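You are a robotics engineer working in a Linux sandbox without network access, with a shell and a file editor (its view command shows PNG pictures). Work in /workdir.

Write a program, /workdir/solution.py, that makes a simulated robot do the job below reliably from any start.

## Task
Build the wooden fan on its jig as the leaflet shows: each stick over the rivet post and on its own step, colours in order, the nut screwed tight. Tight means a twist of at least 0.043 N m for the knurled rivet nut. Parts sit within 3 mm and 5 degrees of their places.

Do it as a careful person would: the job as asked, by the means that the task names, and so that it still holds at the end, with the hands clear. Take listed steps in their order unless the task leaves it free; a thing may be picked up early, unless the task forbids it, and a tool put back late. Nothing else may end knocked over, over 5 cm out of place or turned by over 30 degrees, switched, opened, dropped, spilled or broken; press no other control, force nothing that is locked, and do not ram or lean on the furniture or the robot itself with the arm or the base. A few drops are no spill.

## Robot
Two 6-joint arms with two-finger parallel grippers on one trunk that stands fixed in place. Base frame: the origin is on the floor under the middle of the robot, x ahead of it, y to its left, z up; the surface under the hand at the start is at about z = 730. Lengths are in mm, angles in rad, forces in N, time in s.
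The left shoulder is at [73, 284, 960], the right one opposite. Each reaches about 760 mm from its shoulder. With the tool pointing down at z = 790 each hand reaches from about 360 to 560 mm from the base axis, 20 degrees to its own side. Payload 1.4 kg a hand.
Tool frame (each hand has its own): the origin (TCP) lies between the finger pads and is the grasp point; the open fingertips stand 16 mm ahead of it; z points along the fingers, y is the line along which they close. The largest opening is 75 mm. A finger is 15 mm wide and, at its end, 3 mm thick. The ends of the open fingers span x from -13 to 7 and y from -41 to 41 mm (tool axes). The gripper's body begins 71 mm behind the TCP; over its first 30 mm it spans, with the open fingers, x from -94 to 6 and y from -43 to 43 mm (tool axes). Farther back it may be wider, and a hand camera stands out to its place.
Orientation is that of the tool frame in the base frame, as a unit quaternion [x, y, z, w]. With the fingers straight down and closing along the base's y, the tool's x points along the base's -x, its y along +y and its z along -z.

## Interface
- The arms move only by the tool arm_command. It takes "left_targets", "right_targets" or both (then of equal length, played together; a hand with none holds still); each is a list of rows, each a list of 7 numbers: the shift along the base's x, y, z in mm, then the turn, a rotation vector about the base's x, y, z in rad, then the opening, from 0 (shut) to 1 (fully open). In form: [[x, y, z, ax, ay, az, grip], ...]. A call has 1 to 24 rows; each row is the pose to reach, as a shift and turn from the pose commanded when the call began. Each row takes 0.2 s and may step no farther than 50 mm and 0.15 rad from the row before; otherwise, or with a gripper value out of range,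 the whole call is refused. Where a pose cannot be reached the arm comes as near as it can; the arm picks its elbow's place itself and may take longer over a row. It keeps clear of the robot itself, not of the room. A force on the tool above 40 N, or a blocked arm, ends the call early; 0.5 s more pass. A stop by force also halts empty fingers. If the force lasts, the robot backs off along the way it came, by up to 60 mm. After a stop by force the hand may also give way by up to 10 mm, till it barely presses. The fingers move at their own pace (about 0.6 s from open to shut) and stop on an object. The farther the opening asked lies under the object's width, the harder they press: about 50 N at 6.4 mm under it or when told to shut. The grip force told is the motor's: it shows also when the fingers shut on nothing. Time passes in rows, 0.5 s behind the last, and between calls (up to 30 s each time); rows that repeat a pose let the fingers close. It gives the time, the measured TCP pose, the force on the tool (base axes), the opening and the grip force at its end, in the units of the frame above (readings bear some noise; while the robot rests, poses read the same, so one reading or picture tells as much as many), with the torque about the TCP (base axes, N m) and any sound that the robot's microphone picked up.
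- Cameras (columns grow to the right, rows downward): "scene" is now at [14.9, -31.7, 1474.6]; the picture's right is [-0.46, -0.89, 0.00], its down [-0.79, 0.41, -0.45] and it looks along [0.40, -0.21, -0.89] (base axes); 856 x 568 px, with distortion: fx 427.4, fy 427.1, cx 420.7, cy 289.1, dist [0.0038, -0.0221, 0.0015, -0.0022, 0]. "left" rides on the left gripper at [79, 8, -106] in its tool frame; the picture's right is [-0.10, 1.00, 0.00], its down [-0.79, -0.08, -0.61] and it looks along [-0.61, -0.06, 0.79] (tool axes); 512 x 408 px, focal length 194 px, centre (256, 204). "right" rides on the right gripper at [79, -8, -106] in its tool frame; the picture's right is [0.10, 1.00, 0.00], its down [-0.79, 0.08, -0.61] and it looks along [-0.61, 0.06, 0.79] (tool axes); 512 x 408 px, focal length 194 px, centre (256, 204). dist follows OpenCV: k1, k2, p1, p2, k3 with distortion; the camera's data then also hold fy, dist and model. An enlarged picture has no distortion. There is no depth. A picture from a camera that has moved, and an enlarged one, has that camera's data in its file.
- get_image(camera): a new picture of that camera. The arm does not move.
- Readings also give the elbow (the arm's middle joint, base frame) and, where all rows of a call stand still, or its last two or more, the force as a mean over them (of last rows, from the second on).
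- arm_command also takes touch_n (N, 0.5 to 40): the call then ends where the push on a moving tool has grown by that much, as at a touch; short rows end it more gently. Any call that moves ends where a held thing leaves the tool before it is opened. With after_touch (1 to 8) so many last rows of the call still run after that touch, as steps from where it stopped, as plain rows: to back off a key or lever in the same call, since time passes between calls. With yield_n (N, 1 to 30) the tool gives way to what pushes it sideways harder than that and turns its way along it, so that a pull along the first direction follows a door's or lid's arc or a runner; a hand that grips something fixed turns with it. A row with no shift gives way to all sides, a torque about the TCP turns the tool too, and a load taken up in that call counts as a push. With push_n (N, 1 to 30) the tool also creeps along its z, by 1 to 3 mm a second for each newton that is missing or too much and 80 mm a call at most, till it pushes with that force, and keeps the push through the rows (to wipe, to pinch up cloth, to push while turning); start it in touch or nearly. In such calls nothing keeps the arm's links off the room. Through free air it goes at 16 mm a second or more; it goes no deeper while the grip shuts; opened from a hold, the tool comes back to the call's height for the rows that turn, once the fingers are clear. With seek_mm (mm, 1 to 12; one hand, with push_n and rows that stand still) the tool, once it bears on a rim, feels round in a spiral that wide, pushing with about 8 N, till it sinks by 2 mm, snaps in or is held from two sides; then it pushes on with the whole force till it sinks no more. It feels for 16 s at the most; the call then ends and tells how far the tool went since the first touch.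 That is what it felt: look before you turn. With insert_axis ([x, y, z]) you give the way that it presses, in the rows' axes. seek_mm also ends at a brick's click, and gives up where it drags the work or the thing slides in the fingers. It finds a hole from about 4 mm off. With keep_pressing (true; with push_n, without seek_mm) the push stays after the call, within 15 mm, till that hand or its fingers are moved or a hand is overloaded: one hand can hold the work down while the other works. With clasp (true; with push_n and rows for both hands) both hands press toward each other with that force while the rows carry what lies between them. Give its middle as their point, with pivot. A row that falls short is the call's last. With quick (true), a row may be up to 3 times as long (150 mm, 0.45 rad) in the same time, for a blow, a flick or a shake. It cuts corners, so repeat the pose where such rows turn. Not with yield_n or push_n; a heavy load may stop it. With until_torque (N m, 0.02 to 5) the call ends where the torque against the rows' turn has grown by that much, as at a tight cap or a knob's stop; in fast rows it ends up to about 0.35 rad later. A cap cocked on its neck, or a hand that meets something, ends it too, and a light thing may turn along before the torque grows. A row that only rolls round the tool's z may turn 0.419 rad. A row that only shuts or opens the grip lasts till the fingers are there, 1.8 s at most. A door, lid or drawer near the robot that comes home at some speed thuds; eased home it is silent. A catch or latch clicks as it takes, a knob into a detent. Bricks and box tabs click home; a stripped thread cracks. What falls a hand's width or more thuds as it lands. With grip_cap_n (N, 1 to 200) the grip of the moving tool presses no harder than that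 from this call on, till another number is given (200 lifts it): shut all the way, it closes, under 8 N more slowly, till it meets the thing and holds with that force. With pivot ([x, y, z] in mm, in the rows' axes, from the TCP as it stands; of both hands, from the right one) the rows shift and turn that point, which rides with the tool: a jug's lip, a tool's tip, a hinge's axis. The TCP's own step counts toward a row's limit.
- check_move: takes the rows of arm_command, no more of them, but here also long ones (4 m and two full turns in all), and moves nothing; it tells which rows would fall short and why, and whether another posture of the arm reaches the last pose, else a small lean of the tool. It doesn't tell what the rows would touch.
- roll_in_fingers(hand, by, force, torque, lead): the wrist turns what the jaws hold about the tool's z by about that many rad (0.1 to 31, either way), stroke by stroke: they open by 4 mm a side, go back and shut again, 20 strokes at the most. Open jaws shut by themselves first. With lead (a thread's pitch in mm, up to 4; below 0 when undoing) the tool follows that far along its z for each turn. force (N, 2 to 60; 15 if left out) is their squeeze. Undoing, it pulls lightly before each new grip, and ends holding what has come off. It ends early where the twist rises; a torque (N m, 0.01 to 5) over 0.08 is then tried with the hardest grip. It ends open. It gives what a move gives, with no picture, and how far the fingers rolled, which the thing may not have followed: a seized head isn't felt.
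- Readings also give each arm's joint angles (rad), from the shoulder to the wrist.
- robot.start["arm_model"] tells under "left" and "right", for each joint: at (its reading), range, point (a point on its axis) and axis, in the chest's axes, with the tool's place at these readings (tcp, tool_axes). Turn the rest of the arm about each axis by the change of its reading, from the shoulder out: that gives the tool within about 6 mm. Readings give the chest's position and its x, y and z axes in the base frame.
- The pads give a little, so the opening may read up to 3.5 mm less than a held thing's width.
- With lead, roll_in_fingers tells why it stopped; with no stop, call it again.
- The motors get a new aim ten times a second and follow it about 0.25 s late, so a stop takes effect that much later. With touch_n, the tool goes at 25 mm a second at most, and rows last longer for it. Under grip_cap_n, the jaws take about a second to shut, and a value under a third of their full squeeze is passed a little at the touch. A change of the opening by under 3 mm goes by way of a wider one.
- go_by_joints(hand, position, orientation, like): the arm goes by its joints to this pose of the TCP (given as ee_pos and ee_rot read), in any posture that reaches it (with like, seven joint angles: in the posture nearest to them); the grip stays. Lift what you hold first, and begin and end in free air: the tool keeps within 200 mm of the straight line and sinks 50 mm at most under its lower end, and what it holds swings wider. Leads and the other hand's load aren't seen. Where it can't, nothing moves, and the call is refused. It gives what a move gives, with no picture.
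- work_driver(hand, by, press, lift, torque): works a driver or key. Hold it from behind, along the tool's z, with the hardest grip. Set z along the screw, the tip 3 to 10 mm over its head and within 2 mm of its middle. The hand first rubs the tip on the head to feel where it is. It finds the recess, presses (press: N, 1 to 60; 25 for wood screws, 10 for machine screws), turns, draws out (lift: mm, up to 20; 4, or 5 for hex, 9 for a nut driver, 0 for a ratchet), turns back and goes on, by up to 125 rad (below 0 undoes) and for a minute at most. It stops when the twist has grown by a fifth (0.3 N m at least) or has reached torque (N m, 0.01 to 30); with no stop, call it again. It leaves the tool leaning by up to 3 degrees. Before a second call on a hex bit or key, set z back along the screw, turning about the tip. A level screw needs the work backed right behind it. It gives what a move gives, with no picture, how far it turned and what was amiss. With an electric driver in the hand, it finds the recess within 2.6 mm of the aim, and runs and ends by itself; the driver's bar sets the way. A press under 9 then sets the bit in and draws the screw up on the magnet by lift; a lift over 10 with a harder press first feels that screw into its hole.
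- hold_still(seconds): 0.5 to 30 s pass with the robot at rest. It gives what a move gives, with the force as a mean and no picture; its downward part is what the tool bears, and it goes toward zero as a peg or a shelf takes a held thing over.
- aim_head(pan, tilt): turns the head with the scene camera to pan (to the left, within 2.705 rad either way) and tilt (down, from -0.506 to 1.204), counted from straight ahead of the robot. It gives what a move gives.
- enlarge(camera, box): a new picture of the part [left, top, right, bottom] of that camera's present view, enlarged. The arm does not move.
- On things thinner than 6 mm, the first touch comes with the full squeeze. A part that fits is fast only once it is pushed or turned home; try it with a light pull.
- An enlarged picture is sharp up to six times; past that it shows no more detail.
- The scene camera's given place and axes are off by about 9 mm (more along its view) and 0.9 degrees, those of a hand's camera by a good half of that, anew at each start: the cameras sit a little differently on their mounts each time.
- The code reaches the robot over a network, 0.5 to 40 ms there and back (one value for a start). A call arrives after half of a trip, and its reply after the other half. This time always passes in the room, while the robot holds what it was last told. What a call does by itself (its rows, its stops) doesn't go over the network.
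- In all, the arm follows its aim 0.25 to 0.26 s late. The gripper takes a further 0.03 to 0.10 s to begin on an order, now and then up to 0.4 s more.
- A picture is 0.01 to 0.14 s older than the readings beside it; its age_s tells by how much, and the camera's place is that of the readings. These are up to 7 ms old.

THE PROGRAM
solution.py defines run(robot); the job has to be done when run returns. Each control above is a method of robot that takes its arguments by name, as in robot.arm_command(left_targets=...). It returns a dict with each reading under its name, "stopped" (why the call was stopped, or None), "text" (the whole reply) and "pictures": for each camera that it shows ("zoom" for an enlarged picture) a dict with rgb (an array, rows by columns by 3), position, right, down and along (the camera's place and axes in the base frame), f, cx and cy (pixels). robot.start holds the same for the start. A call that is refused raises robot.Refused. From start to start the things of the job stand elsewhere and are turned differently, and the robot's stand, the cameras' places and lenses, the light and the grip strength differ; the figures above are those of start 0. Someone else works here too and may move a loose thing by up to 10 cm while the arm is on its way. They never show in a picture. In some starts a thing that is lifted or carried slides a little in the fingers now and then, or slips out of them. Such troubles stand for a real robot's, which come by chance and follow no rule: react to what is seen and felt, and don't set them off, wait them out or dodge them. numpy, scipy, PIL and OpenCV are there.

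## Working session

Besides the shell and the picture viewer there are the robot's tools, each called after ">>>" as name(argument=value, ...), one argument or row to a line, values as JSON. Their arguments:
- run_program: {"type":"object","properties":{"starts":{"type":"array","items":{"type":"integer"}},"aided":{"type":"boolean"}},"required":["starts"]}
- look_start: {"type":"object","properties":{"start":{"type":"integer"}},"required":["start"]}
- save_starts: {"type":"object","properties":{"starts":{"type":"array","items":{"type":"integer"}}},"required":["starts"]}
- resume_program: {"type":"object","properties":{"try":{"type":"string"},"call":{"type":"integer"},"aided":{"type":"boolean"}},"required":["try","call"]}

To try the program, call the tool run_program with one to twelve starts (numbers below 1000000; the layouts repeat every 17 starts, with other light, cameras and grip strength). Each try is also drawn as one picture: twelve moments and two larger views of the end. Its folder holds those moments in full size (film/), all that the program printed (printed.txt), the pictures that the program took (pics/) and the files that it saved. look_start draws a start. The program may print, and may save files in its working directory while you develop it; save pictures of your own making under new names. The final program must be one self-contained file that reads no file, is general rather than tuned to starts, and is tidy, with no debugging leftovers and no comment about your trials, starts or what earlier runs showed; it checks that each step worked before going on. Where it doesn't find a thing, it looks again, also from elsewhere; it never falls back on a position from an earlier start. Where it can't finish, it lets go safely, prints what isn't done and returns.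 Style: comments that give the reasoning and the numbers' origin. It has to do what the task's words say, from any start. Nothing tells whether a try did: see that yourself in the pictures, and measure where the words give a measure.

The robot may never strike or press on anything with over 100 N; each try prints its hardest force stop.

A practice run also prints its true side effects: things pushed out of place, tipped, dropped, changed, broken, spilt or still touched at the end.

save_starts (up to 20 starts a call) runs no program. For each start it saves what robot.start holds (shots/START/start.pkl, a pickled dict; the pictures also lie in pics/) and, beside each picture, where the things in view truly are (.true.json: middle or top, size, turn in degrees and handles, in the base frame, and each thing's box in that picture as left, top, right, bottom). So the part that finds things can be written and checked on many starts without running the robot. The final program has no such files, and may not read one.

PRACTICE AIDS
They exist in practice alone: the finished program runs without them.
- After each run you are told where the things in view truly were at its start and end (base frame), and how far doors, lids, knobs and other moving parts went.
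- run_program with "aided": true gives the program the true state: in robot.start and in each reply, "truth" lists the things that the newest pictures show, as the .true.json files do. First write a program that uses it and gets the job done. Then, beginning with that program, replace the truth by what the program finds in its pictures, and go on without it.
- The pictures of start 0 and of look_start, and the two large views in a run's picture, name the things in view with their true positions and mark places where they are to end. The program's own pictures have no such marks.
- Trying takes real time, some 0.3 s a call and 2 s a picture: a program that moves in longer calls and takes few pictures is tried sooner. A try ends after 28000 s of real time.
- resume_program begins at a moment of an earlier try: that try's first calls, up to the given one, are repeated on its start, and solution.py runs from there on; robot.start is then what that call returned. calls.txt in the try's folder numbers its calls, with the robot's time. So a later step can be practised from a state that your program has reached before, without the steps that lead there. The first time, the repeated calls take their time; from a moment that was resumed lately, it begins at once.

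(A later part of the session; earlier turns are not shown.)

```bash
cd /workdir; wc -l src/* dev/*
```

```text
    69 src/00_head.py
   131 src/10_shapes.py
   162 src/20_vision.py
   211 src/30_arm.py
    48 src/35_kinds.py
   100 src/40_world.py
   101 src/45_search.py
   110 src/50_plan.py
   177 src/55_eyes.py
   203 src/60_hands.py
   224 src/70_job.py
    86 dev/base0.py
     3 dev/build.sh
    40 dev/cal.py
    30 dev/e1.py
    25 dev/e2.py
    23 dev/e3.py
    11 dev/e4.py
     4 dev/ed.py
    31 dev/f1.py
    11 dev/f2.py
    46 dev/fing.py
    27 dev/g1.py
    25 dev/g2.py
    36 dev/g3.py
    12 dev/g4.py
    48 dev/g5.py
    32 dev/g6.py
    28 dev/g7.py
    67 dev/geo.py
     3 dev/lg.sh
    18 dev/mont.py
    21 dev/plot.py
    35 dev/reach.py
    10 dev/seed.py
    33 dev/v.py
    94 dev/wrap.py
    33 dev/x0.py
    44 dev/x1.py
    26 dev/x2.py
    12 dev/x3.py
    15 dev/x4.py
    15 dev/x5.py
    20 dev/x6.py
    11 dev/x7.py
  2511 total
```

```bash
cd /workdir; cat src/00_head.py src/10_shapes.py
```

```text
"""Builds the wooden fan on its jig: post, washer, twelve sticks, washer, nut."""
import cv2
import numpy as np
from scipy.linalg import block_diag
from scipy.spatial.transform import Rotation

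# ------------------------------------------------------------------------------------------
# Poses: 4 x 4 matrices, in mm and rad. A "step" is a shift followed by a rotation vector.
# ------------------------------------------------------------------------------------------

X, Y, Z = np.eye(3)
DEGREE = np.pi / 180


def turn(vector):
    return cv2.Rodrigues(np.asarray(vector, float))[0]


def pose(place=(0, 0, 0), rotation=np.eye(3)):
    matrix = np.eye(4)
    matrix[:3, :3], matrix[:3, 3] = rotation, place
    return matrix


def level(place=(0, 0, 0), yaw=0.0):
    return pose(place, turn(yaw * Z))


def raised(start, height):
    return pose(height * Z) @ start


def inverse(matrix):
    return pose(-matrix[:3, 3] @ matrix[:3, :3], matrix[:3, :3].T)


def apply(matrix, points):
    return np.asarray(points, float) @ matrix[:3, :3].T + matrix[:3, 3]


def yaw_of(matrix):
    return np.arctan2(matrix[1, 0], matrix[0, 0])


def stepped(start, step):
    return pose(start[:3, 3] + step[:3], turn(step[3:]) @ start[:3, :3])


def step_between(start, end):
    rotation = Rotation.from_matrix(end[:3, :3] @ start[:3, :3].T)
    return np.r_[end[:3, 3] - start[:3, 3], rotation.as_rotvec()]


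def length(vectors):
    return np.linalg.norm(vectors, axis=-1)


def unit(vectors):
    return vectors / np.maximum(length(vectors), 1e-9)[..., None]


def doubt(across, upward, tilt, yaw):
    """Covariance of a step, from standard deviations in mm and degrees."""
    return np.diag(np.r_[across, across, upward, np.array([tilt, tilt, yaw]) * DEGREE] ** 2)


class Trouble(Exception):
    """A step did not work out; the text says what was seen or felt."""


# ------------------------------------------------------------------------------------------
# Shapes. The sizes were measured in enlarged pictures of the hand cameras.
# ------------------------------------------------------------------------------------------

def ring(radius, z, x=0.0, y=0.0, corners=24):
    angles = np.arange(corners) * 2 * np.pi / corners
    return np.c_[x + radius * np.cos(angles), y + radius * np.sin(angles), np.full(corners, z)]


def rectangle(x0, x1, half_width, z):
    return np.array([[x0, -half_width, z], [x1, -half_width, z],
                     [x1, half_width, z], [x0, half_width, z]], float)


def slab(top, thickness):
    return np.vstack([top, top - thickness * Z])


def spun(profile, x=0.0, y=0.0, corners=24):
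    """The corners of a round body, from (radius, z) pairs."""
    return np.vstack([ring(radius, z, x, y, corners) for radius, z in profile])


def along(outline, spacing):
    """Evenly spaced rows of (point, direction) along a closed outline."""
    sides = np.roll(outline, -1, axis=0) - outline
    lengths = length(sides)
    ends = np.cumsum(lengths)
    count = max(4, int(ends[-1] / spacing))
    at = (np.arange(count) + 0.5) * ends[-1] / count
    side = np.searchsorted(ends, at)
    share = 1 - (ends[side] - at) / lengths[side]
    return np.c_[outline[side] + share[:, None] * sides[side], unit(sides[side])]


def contour(corners, eye):
    """The corners of a convex body that form its outline as seen from the eye."""
    rays = corners - eye
    ahead = unit(rays.mean(axis=0))
    across = np.linalg.svd(ahead[None])[2][1:]
    flat = rays @ across.T / (rays @ ahead)[:, None]
    return corners[cv2.convexHull(flat.astype(np.float32), returnPoints=False)[:, 0]]


class Shape:
    """What a thing looks like: sharp edges, and convex bodies whose outline depends on the view.

    bulk lists the convex bodies that hide what lies behind the thing.
    """

    def __init__(self, lines=(), bodies=(), bulk=(), spacing=1.0):
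        self.lines, self.bodies, self.spacing = list(lines), list(bodies), spacing
        self.bulk = list(bulk) or self.bodies

    def edges(self, eye):
        outlines = [along(contour(body, eye), self.spacing) for body in self.bodies]
        return np.vstack(self.lines + outlines)


# The jig: origin in the middle of the socket, on the plate's top; x along the fan's middle.
TABLE = 730.0
PLATE = TABLE + 12
STEP_ANGLES = (5.5 - np.arange(12)) * 12.5 * DEGREE
STEP_HEIGHTS = np.r_[3.9, 7.5 + 2.2 * np.arange(11)]
PLATE_TOP = rectangle(-27.15, 182.7, 165, 0)
PLATE_MIDDLE = PLATE_TOP.mean(axis=0)
SOCKET_DEPTH = 8.0
STICK_LEVEL = 750.0  # the top of a stick on its rack


RACK = slab(rectangle(-20, 181, 70, -10), 10)  # the piece of a rack's board under and beside a stick


def jig_shape():
    lines = [along(PLATE_TOP, 5), along(rectangle(-8.23, 8.23, 8.23, 0), 1.5)]
    for angle, height in zip(STEP_ANGLES, STEP_HEIGHTS):
        lines.append(along(apply(level(yaw=angle), rectangle(129, 146.8, 9.57, height)), 4.6))
    return Shape(lines, bulk=[slab(PLATE_TOP, PLATE - TABLE)])


# A stick: origin in the middle of its hole, on its top face; x toward the tip.
STICK_SIDE = np.array([(-9, 2.9), (-5.9, 7), (0, 8), (8.5, 6.95), (35, 5.55), (155, 11.1),
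                       (164.7, 8.4), (169.6, 2.9)])
DIAMOND_PITCH = 12.6
DIAMONDS = 76.1 + DIAMOND_PITCH * np.arange(7)
HOLE = 3.25


def stick_shape(thickness):
    side = np.c_[STICK_SIDE, np.zeros(len(STICK_SIDE))]
    outline = np.vstack([side * [1, -1, 1], side[::-1]])
    lines = [along(outline, 2), along(ring(HOLE, 0), 0.8)]
    for x, half_width in zip(DIAMONDS, np.linspace(2.9, 5.9, 7)):
        lines.append(along(np.array([[x - 4.7, 0, 0], [x, -half_width, 0],
                                     [x + 4.7, 0, 0], [x, half_width, 0]]), 2.5))
    return Shape(lines, bulk=[slab(outline, thickness)])


# The post: origin under its square foot. Washer and nut: origin in the middle of the top face.
POST_HEIGHT, FOOT_HEIGHT, WASHER_HEIGHT, NUT_HEIGHT = 51.6, 7.6, 3.8, 14.0
FOOT_TOP = rectangle(-7.62, 7.62, 7.62, FOOT_HEIGHT)
SHAFT = spun([(2.77, FOOT_HEIGHT), (2.77, POST_HEIGHT - 2.8), (1.5, POST_HEIGHT)])
POST = Shape(bodies=[slab(FOOT_TOP, FOOT_HEIGHT), SHAFT], spacing=0.8)
SUNK_POST = Shape([along(FOOT_TOP, 0.8)], [SHAFT], spacing=0.8)
WASHER = Shape([along(ring(3.4, 0), 0.8)], [spun([(8.12, -0.4), (8.12, -3.0)])], spacing=0.8)
NUT = Shape([along(ring(9.0, 0), 0.5)], [spun([(9.0, 0), (9.0, -NUT_HEIGHT)])], spacing=1.2)

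# The gripper, in tool axes. A finger's flat end lies 16 mm ahead of the TCP; from there its
# back slopes away and it grows thicker.
TIP, TIP_BACK, TIP_FRONT = 16.0, -5.8, 6.3
PALM = np.array([[x, y, z] for x in (-94, 7) for y in (-62, 62) for z in (-62, -100)], float)


def fingers(width, z, inner, outer):
    """Both fingers from their ends back to z, where they span inner to outer beyond the opening."""
    return [np.array([[x, side * (width / 2 + y), at]
                      for at, faces in ((TIP, (0, 2.8)), (z, (inner, outer)))
                      for x in (TIP_FRONT, TIP_BACK - 0.9 * (TIP - at)) for y in faces])
            for side in (-1, 1)]


def gripper_bulk(width):
    return fingers(width, -14, 0.6, 8.3) + fingers(width, -62, 3, 27) + [PALM]


def end_of(bodies, z, eye):
    """The outline of bodies beyond this z, as seen from the eye."""
    edges = Shape(bodies=bodies, spacing=0.6).edges(eye)
    return Shape([edges[edges[:, 2] > z]])
```

```bash
cd /workdir; cat src/20_vision.py
```

```text
# ------------------------------------------------------------------------------------------
# Seeing: a shape's edges are drawn into a picture and moved until they lie on real edges.
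# ------------------------------------------------------------------------------------------

class Picture:
    def __init__(self, data):
        self.rgb = data["rgb"].astype(np.float32)
        self.focal = data["f"]
        self.centre = np.array([data["cx"], data["cy"]]) - 0.5  # given from the pixel's corner
        # The root evens out the grain between dark and bright parts.
        self.tone = cv2.GaussianBlur(np.sqrt(self.rgb), (0, 0), 0.8)


def sample(image, pixels):
    flat = pixels.reshape(len(pixels), -1, 2).astype(np.float32)
    values = cv2.remap(image, flat, None, cv2.INTER_LINEAR, borderMode=cv2.BORDER_REPLICATE)
    return values.reshape(pixels.shape[:-1] + image.shape[2:])


class View:
    """A picture, the camera's pose, and the parts of it that no known body hides."""

    def __init__(self, picture, camera, bodies=(), margin=1.5):
        self.picture, self.camera, self.eye = picture, camera, camera[:3, 3]
        self.free = np.zeros(picture.rgb.shape[:2], np.uint8)
        self.free[3:-3, 3:-3] = 1
        for body in bodies:
            outline = cv2.convexHull(np.clip(self.project(body), -9000, 9000).astype(np.int32))
            rim = 2 * margin * self.scale(body).min() + 2
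            cv2.fillConvexPoly(self.free, outline, 0)
            cv2.polylines(self.free, [outline], True, 0, int(min(rim, 100)))

    def scale(self, points):
        """Pixels for a millimetre at these points."""
        return self.picture.focal / np.maximum((points - self.eye) @ self.camera[:3, 2], 10)

    def project(self, points):
        across = (points - self.eye) @ self.camera[:3, :2]
        return across * self.scale(points)[..., None] + self.picture.centre

    def cell(self, pixels):
        """The row and column of each pixel; what lies outside falls on the hidden border."""
        rows, columns = self.free.shape
        return (np.clip(pixels[..., 1] + 0.5, 0, rows - 1).astype(int),
                np.clip(pixels[..., 0] + 0.5, 0, columns - 1).astype(int))

    def sees(self, points):
        return self.free[self.cell(self.project(points))] > 0

    def colour(self, points):
        return sample(self.picture.rgb, self.project(points))

    def on_plane(self, pixels, z):
        """Where the rays through these pixels meet a level plane."""
        across = (np.asarray(pixels) - self.picture.centre) / self.picture.focal
        rays = across @ self.camera[:3, :2].T + self.camera[:3, 2]
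        return self.eye + rays * ((z - self.eye[2]) / np.minimum(rays[..., 2:], -1e-3))

    def draw(self, shape, place):
        """A shape's edge points, their pixels, and the edges' normals in the picture."""
        edges = shape.edges(apply(inverse(place), self.eye))
        points = apply(place, edges[:, :3])
        pixels = self.project(points)
        ahead = unit(self.project(points + 0.1 * edges[:, 3:] @ place[:3, :3].T) - pixels)
        return points, pixels, ahead[:, ::-1] * [1, -1]


def match_edges(view, shape, place, reach):
    """Looks across each drawn edge, up to reach mm, for the strongest near change of colour.

    Gives for each visible edge point: how far off the change lies (mm), whether it is a clear
    one, the size of a pixel there (mm), and how a step of the shape moves the edge toward it.
    """
    points, pixels, normals = view.draw(shape, place)
    seen = view.free[view.cell(pixels)] > 0
    if not seen.any():
        return np.zeros((0, 9))
    points, pixels, normals = points[seen], pixels[seen], normals[seen]
    scale = view.scale(points)
    stride = np.maximum(reach * scale, 3.0) / 10
    offsets = stride[:, None] * np.arange(-11, 12)
    across = pixels[:, None] + offsets[..., None] * normals[:, None]
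    half = np.maximum(stride, 1.0)[:, None, None] * normals[:, None]
    sideways = half[..., ::-1] * [1, -1]
    change = length(sum(sample(view.picture.tone, across + k * sideways + half)
                        - sample(view.picture.tone, across + k * sideways - half)
                        for k in (-1, 0, 1))) / 3
    before, middle, after = change[:, :-2], change[:, 1:-1], change[:, 2:]
    peaks = np.minimum(middle, 2.5) * (middle >= before) * (middle >= after)
    peaks *= view.free[view.cell(across[:, 1:-1])]
    best = np.argmax(peaks * np.exp(-0.5 * (np.arange(-10, 11) / 8) ** 2), axis=1)
    row = np.arange(len(best))
    before, middle, after = before[row, best], middle[row, best], after[row, best]
    fine = np.clip(0.5 * (before - after) / np.minimum(before - 2 * middle + after, -1e-6), -1, 1)
    off = (best - 10 + fine) * stride / scale
    slant = ((pixels - view.picture.centre) * normals).sum(axis=1) / view.picture.focal
    push = np.c_[normals, -slant] @ view.camera[:3, :3].T
    return np.c_[off, peaks[row, best] > 0.3, 1 / scale, push, np.cross(points - place[:3, 3], push)]


class Fit:
    """The step that lays a shape on its edges, weighed against the doubt in its pose.

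    quality is the share of its visible edge points that then lie on a real edge, and
    doubt is what doubt remains.
    """

    def __init__(self, views, shape, place, prior, reach, step=np.zeros(6)):
        stiffness = np.linalg.inv(prior)
        for span in [*np.geomspace(reach, 0.5, 5), 0.5]:
            rows = np.vstack([match_edges(view, shape, stepped(place, step), span) for view in views])
            off, clear, pixel, moves = rows[:, 0], rows[:, 1], rows[:, 2], rows[:, 3:]
            noise = np.maximum(0.15 + 0.4 * pixel, span / 4)
            # Neighbouring points share their errors, so all together count as 60 at most.
            trust = clear * min(1.0, 60 / max(len(rows), 1)) / noise ** 2
            for _ in range(4):
                weighed = moves.T * (trust / (1 + (off / noise) ** 2))
                certainty = weighed @ moves + stiffness
                change = np.linalg.solve(certainty, weighed @ off - stiffness @ step)
                step, off = step + change, off - moves @ change
        self.step, self.pose, self.doubt = step, stepped(place, step), np.linalg.inv(certainty)
        self.shape, self.count = shape, len(rows)
        self.quality = np.sum(clear * (np.abs(off) < 0.2 + 0.7 * pixel)) / max(len(rows), 20)


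def scan(view, shape, place, radius, yaws, keep):
    """Slides and turns a shape over its plane; gives the steps to where it lies best on edges."""
    grid = max(0.7, radius / 18)
    line = np.arange(-radius, radius + grid / 2, grid)
    shifts = np.array([[x, y, 0] for x in line for y in line], np.float32)
    drawn = [view.draw(shape, stepped(place, np.r_[0, 0, 0, 0, 0, yaw])) for yaw in yaws]
    reached = np.vstack([points for points, _, _ in drawn]) + radius * rectangle(-1, 1, 1, 0)[:, None]
    window = tuple(slice(max(at.min() - 20, 0), at.max() + 20) for at in view.cell(view.project(reached)))
    blur = max(1.0, 0.5 * grid * view.scale(place[:3, 3]))
    soft = cv2.GaussianBlur(view.picture.tone[window], (0, 0), blur)
    down, right = (np.float32(blur) * slope for slope in np.gradient(soft, axis=(0, 1)))
    tensor = np.zeros(view.picture.tone.shape, np.float32)
    tensor[window] = np.dstack([(a * b).sum(axis=2) * view.free[window]
                                for a, b in ((right, right), (right, down), (down, down))])
    steps, scores = [], []
    for yaw, (points, _, normals) in zip(yaws, drawn):
        some = slice(None, None, len(points) // 150 + 1)
        (u, v), points = normals[some].T, points[some]
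        found = tensor[view.cell(view.project(points + shifts[:, None]))]
        crosswise = np.abs((found * np.c_[u * u, 2 * u * v, v * v]).sum(axis=2))
        lengthwise = np.abs(found[..., 0] + found[..., 2] - crosswise)
        # Change along an edge speaks against it; the cap keeps one glaring edge from winning.
        scores.append(np.clip(np.sqrt(crosswise) - np.sqrt(lengthwise), -0.2, 0.6).mean(axis=1))
        steps.append(np.c_[shifts, np.zeros((len(shifts), 2)), np.full(len(shifts), yaw)])
    steps, scores, best = np.vstack(steps), np.concatenate(scores), []
    for _ in range(keep):
        best.append(steps[np.argmax(scores)])
        scores[length(steps[:, :2] - best[-1][:2]) < 3 * grid] = -1
    return best, grid


def best_fit(views, shape, place, prior, radius, yaws=(0.0,), keep=3, lift=0.0):
    """The best of the fits that start from the likeliest places within radius, at this lift."""
    steps, grid = scan(views[0], shape, raised(place, lift), radius, yaws, keep)
    fits = [Fit(views, shape, place, prior, max(1.5, 2 * grid), step + lift * np.eye(6)[2]) for step in steps]
    return max(fits, key=lambda fit: fit.quality)
```

```bash
cd /workdir; cat src/30_arm.py src/35_kinds.py
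```

```text
# ------------------------------------------------------------------------------------------
# An arm. Its links are those of robot.start["arm_model"].
# ------------------------------------------------------------------------------------------

SHOULDER_OUT, UPPER_ARM, FOREARM, WRIST_LINK = 20.0, 264.0, 252.2, 74.0
DOWN = pose(rotation=np.diag([-1.0, 1.0, -1.0]))
WRIST = np.array([-44.0, 0.0, -166.35])  # where the last two axes cross, in tool axes
# Swing, shoulder, elbow (0 is straight), wrist pitch, wrist roll, spin: offset and axis of each.
CHAIN = [(0 * Z, Z), (SHOULDER_OUT * X, Y), (UPPER_ARM * Z, Y), (FOREARM * Z, Y),
         (-WRIST_LINK * Z, X), (0 * Z, Z)]
LOWEST = np.array([-2.5, -1.5, 0.12, -4.4, -1.5, -2.04])
HIGHEST = np.array([2.5, 2.0, 2.8, -1.38, 1.5, 2.04])
FRICTION = np.array([5.5, 16.0, 9.5, 7.5, 8.5, 8.0]) * 1e-3  # how far a moving joint trails
OPENING = 75.0


def hand(place, yaw=0.0, pitch=0.0, roll=0.0):
    """A tool pose, fingers down. Yaw is where the camera faces; pitch leans the fingers that way."""
    return pose(place, turn(yaw * Z) @ turn(-pitch * Y) @ turn(roll * X)) @ DOWN


class Arm:
    """Moves by true poses: the joints' offsets and what they leave over are learnt from pictures."""

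    def __init__(self, robot, side):
        self.robot, self.side = robot, side
        self.sign = 1 if side == "left" else -1
        self.base = np.array([60.0, 300.0 * self.sign, 960.0])
        # Errors: those of the joints, a lasting step of the wrist, and one that holds for this posture.
        self.offsets, self.shift, self.leftover = np.zeros((3, 6))
        self.landings = np.zeros((0, 3, 6))  # of each: the joints, their ways, their added trail
        self.opening, self.held, self.other, self.calibrated = OPENING, None, None, False
        self.rest = hand(self.base + [200, 0, 30])
        self.room = 0.0  # how far outward of the shoulder the room is known to be free
        self.read(robot.start)
        self.sent, self.seen_at = self.forward(self.joints), self.joints
        data = robot.start["pictures"][side]
        axes = Rotation.from_matrix(np.array([data["right"], data["down"], data["along"]]).T)
        self.mount = inverse(self.sent) @ pose(data["position"], axes.as_matrix())
        self.lens = Picture(data)

    def links(self, joints):
        frames = [pose(self.base)]
        for (offset, axis), angle in zip(CHAIN, joints):
            frames.append(frames[-1] @ pose(offset, turn(angle * axis)))
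        return frames[1:]

    def forward(self, joints):
        return self.links(joints)[-1] @ DOWN @ pose(-WRIST)

    def solve(self, tools):
        """The joint angles for a tool pose, or for many; the elbow comes out straight if too far."""
        x, y, z = np.moveaxis(tools[..., :3, :3] @ WRIST + tools[..., :3, 3] - self.base, -1, 0)
        swing = np.arctan2(y, x)
        east, north, upward = np.moveaxis((tools @ DOWN)[..., :3, :3], (-2, -1), (0, 1))
        outward = np.cos(swing) * east + np.sin(swing) * north
        sideways = np.cos(swing) * north - np.sin(swing) * east
        tilt = np.arctan2(outward[2], upward[2])
        out = np.hypot(x, y) - SHOULDER_OUT + WRIST_LINK * np.sin(tilt)
        up = z + WRIST_LINK * np.cos(tilt)
        cosine = (out ** 2 + up ** 2 - UPPER_ARM ** 2 - FOREARM ** 2) / (2 * UPPER_ARM * FOREARM)
        elbow = np.arccos(np.clip(cosine, -1, 1))
        shoulder = np.arctan2(out, up) - np.arctan2(FOREARM * np.sin(elbow),
                                                    UPPER_ARM + FOREARM * np.cos(elbow))
        return np.stack([swing, shoulder, elbow, tilt - shoulder - elbow,
                         -np.arcsin(np.clip(sideways[2], -1, 1)),
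                         np.arctan2(sideways[0], sideways[1])], axis=-1)

    def joints_for(self, tool):
        """What the joints read when the tool truly has this pose."""
        wrist = stepped(tool @ pose(WRIST), -self.shift - self.leftover)
        return self.solve(wrist @ pose(-WRIST)) - self.offsets

    @property
    def place(self):
        """The true pose of the tool."""
        wrist = self.forward(self.joints + self.offsets) @ pose(WRIST)
        return stepped(wrist, self.shift + self.leftover) @ pose(-WRIST)

    def leverage(self, point, joints=None):
        """The step that a point riding on the tool takes for a change of the three errors."""
        frames = self.links(self.joints + self.offsets if joints is None else joints)
        hinges = [(frame[:3, :3] @ axis, frame[:3, 3]) for frame, (_, axis) in zip(frames, CHAIN)]
        hinges += [(axis, frames[-1][:3, 3]) for axis in (X, Y, Z)]
        turns = np.array([np.r_[np.cross(axis, point - at), axis] for axis, at in hinges]).T
        return np.c_[turns[:, :6], np.tile(np.c_[np.eye(6, 3), turns[:, 6:]], 2)]

    def read(self, reply):
        position, orientation, angles, self.width, torque = (
            reply[f"{self.side}_{name}"] for name in ("ee_pos", "ee_rot", "joint angles", "grip_width", "torque"))
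        self.reading = {"position": position, "orientation": orientation, "like": angles}
        self.joints = self.solve(pose(position, Rotation.from_quat(orientation).as_matrix()))
        self.twist = torque[2]

    def regain(self):
        """Rows count from the commanded pose, which no reading shows after a stop; this sets it anew."""
        here = self.forward(self.joints)
        self.read(self.robot.go_by_joints(hand=self.side, **self.reading))
        self.sent = here

    def play(self, path, **options):
        """Runs through a list of joint angles, with more rows between those that lie far apart."""
        poses, last = [], self.solve(self.sent)
        for joints in np.clip(path, LOWEST, HIGHEST):
            gap = step_between(self.forward(last), self.forward(joints))
            rows = int(max(length(gap[:3]) / 40, length(gap[3:]) / 0.125)) + 1
            poses += [self.forward(last + (joints - last) * k / rows) for k in range(1, rows + 1)]
            last = joints
        for first in range(0, len(poses), 24):
            part = poses[first:first + 24]
            rows = [[*step_between(self.sent, row).tolist(), self.opening / OPENING] for row in part]
            reply = self.robot.arm_command(**{self.side + "_targets": rows}, **options)
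            self.read(reply)
            self.sent = part[-1]
            if reply["stopped"] or "out of reach" in reply["text"]:
                self.sent = self.forward(self.joints)
                raise Trouble(f"the {self.side} arm fell short: {reply['stopped'] or 'out of reach'}")

    def lead(self, joints, ways):
        """How far the command has to lead joints that move these ways, as met in like postures."""
        postures, went, added = self.landings.transpose(1, 0, 2)
        weights = np.exp(-(length(postures - joints)[:, None] / 0.5) ** 2) * np.where(went == ways, 1, 0.1)
        return ways * FRICTION + np.sum(weights * added, axis=0) / (weights.sum(axis=0) + 0.5)

    def line(self, start, end, stride):
        step = step_between(start, end)
        rows = int(length(step[:3]) / stride) + 1
        return np.array([self.joints_for(stepped(start, step * k / rows)) for k in range(rows + 1)])

    def move(self, tool, stride=15.0):
        """Goes straight to a pose near by, to within a few millimetres."""
        path = self.line(self.place, tool, stride)
        sure = np.clip(np.abs(path[-1] - path[0]) / FRICTION, 0, 1)
        self.play(path[1:] + sure * self.lead(path[-1], np.sign(path[-1] - path[0])))

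    def travel(self, tool, height):
        """Goes up to a height, across, and down to a pose."""
        start = self.place
        over = [raised(end, max(0.0, height - end[2, 3])) for end in (start, tool)]
        first, last = map(self.joints_for, over)
        gap = step_between(*over)
        rows = int(max(length(gap[:3]) / 35, np.abs(last - first).max() / 0.11,
                       length(gap[3:]) / 0.11)) + 1
        path = list(self.line(start, over[0], 20)[1:])
        for share in np.arange(1, rows + 1) / rows:
            between = self.forward(first + share * (last - first))
            between[2, 3] = (1 - share) * self.forward(first)[2, 3] + share * self.forward(last)[2, 3]
            path.append(self.solve(between))
        path += list(self.line(over[1], tool, 20)[1:])
        self.play(path + [path[-1] + self.lead(path[-1], np.sign(last - first))])

    def settle(self, tool, rise=20.0):
        """Comes down on a pose to within a millimetre.

        Friction and play leave a joint anywhere within a band. So each joint is first drawn
        back, and then all move steadily one way, led by just what they trail.
        """
        path = self.line(raised(tool, rise), tool, 2.5)
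        if np.any(path < LOWEST) or np.any(path > HIGHEST):
            raise Trouble(f"the {self.side} arm does not reach there")
        self.ways = np.where(path[-1] < path[0], -1, 1)
        self.ways[[0, 4, 5]] = 1  # these hardly turn on the way down
        lead, back = self.lead(path[-1], self.ways), path[0] - 3.2 * self.ways * FRICTION
        lift = self.line(self.place, raised(self.place, max(0.0, rise + tool[2, 3] - self.place[2, 3])), 15)
        self.play([*lift[1:], back, back, *(path + lead), path[-1] + lead])
        added = np.clip(path[-1] + lead - self.joints - self.ways * FRICTION, -0.015, 0.015)
        self.landings = np.vstack([self.landings, [[self.joints, self.ways, added]]])

    def sink(self, tool, stride=2.5):
        """Goes on down from where settle has left the joints."""
        path = self.line(self.place, tool, stride)
        self.play(np.vstack([path[1:], path[-1]]) + self.lead(path[-1], self.ways))

    def swing(self, axis, grip, start, end):
        """Turns the hand about an upright axis, each joint led by its friction; then stands still."""
        yaws = np.linspace(start, end, int(abs(end - start) / 0.11) + 2)
        path = np.array([self.joints_for(axis @ level(yaw=yaw) @ grip) for yaw in yaws])
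        rates = np.gradient(path, axis=0)
        path += np.minimum(np.abs(rates) / 0.002, 1) * list(map(self.lead, path, np.sign(rates)))
        self.play([*path[1:], path[-1], path[-1]])

    def set_fingers(self, opening, squeeze=200):
        self.opening = float(opening)
        self.play([self.solve(self.sent)] * 2, grip_cap_n=squeeze)

    def photograph(self, points, margin=6.0):
        """An enlarged picture that holds these points with a margin in mm, as far as it can."""
        whole = View(self.lens, self.place @ self.mount)
        pixels, rim = whole.project(points), margin * whole.scale(points)[:, None]
        size = np.array(whole.free.shape[::-1])
        low = np.clip((pixels - rim).min(axis=0), 0, size)
        high = np.clip((pixels + rim).max(axis=0), 0, size)
        half = size / 2 * max(((high - low) / size).max(), 1 / 6)  # sharp up to six times
        middle = np.clip((low + high) / 2, half, size - half)
        box = [int(round(edge)) for edge in (*(middle - half), *(middle + half))]
        return Picture(self.robot.enlarge(camera=self.side, box=box)["pictures"]["zoom"])

    def panorama(self):
        """The camera's view down to the palm, pieced together from four times enlarged tiles."""
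        whole = self.robot.get_image(camera=self.side)["pictures"][self.side]["rgb"]
        high, wide = whole.shape[0] // 4, whole.shape[1] // 4
        tiles, rows = [], [[], [], []]
        for row, column in np.ndindex(3, 4):
            left, top = column * wide, row * high
            box = [left, top, left + wide, top + high]
            tiles.append(self.robot.enlarge(camera=self.side, box=box)["pictures"]["zoom"])
            # Each picture sets its own exposure.
            gain = whole[top:top + high, left:left + wide].mean() / tiles[-1]["rgb"].mean()
            rows[row].append(gain * tiles[-1]["rgb"])
        return Picture({**tiles[0], "rgb": np.vstack([np.hstack(row) for row in rows])})


# ------------------------------------------------------------------------------------------
# The kinds of parts, and how each is held.
# ------------------------------------------------------------------------------------------

class Kind:
    """A kind of part; lengths are in its own axes.

    bottom: the z of its underside. at, middle: the x and z where the pads bear. width: how wide
    it is there. ends: how low the fingertips go. folds: in how many turns about z it fits its place.
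    """

    def __init__(self, shape, bottom, width=0.0, at=0.0, middle=0.0, ends=0.0, folds=1):
        self.shape, self.bottom, self.width, self.folds = shape, bottom, width, folds
        self.at, self.middle, self.ends = at, middle, ends
        self.corners = np.vstack(shape.bulk)
        if folds == 1:
            # Leaning the hand buys reach. Turned round, it sees the hole only between its fingers.
            ways = [(yaw / 25, yaw, pitch, roll) for yaw in (0, 180) for pitch in range(-8, 25, 8)
                    for roll in range(-15, 16, 5)]
        else:
            ways = [(0, yaw, pitch, 0) for yaw in range(0, 360, 15) for pitch in range(-32, 33, 8)]
        extra, _, pitches, self.rolls = np.array(ways).T
        self.costs = extra + (pitches / 11) ** 2 + (self.rolls / 7) ** 2
        self.grips = np.array([self.grip(*angles) for angles in np.array(ways)[:, 1:] * DEGREE])

    def grip(self, yaw, pitch, roll):
        """The tool's pose in the part's axes."""
        end_width, slope = TIP_FRONT - TIP_BACK, np.tan(max(pitch, 1e-3))
        # A leaning finger meets the part only near the front corner of its end.
        depth = self.middle - self.ends
        behind = (min(depth / slope, end_width) - depth * slope) / 2
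        corner = [-behind, 0, self.ends + end_width * np.sin(max(-pitch, 0))]
        return (level(self.at * X, yaw) @ pose(self.middle * Z, turn(roll * X)) @ pose(-self.middle * Z)
                @ hand(corner, 0, pitch) @ pose([-TIP_FRONT, 0, -TIP]))


def stick_kind(thickness):
    # Held at its narrow waist, the fingers stay clear of the rack's rail and near the hole.
    return Kind(stick_shape(thickness), -thickness, 11.0, 35.0, -thickness / 2, -thickness - 2.5)


JIG_KIND = Kind(jig_shape(), TABLE - PLATE)
STICK_KIND, GUARD_KIND = stick_kind(2.2), stick_kind(3.6)
POST_KIND = Kind(POST, 0.0, 5.8, 0.0, POST_HEIGHT - 10, POST_HEIGHT - 17, folds=4)
WASHER_KIND = Kind(WASHER, -WASHER_HEIGHT, 16.0, 0.0, -1.9, -WASHER_HEIGHT - 1, folds=24)
NUT_KIND = Kind(NUT, -NUT_HEIGHT, 18.0, 0.0, -5.0, 4 - NUT_HEIGHT, folds=24)
```

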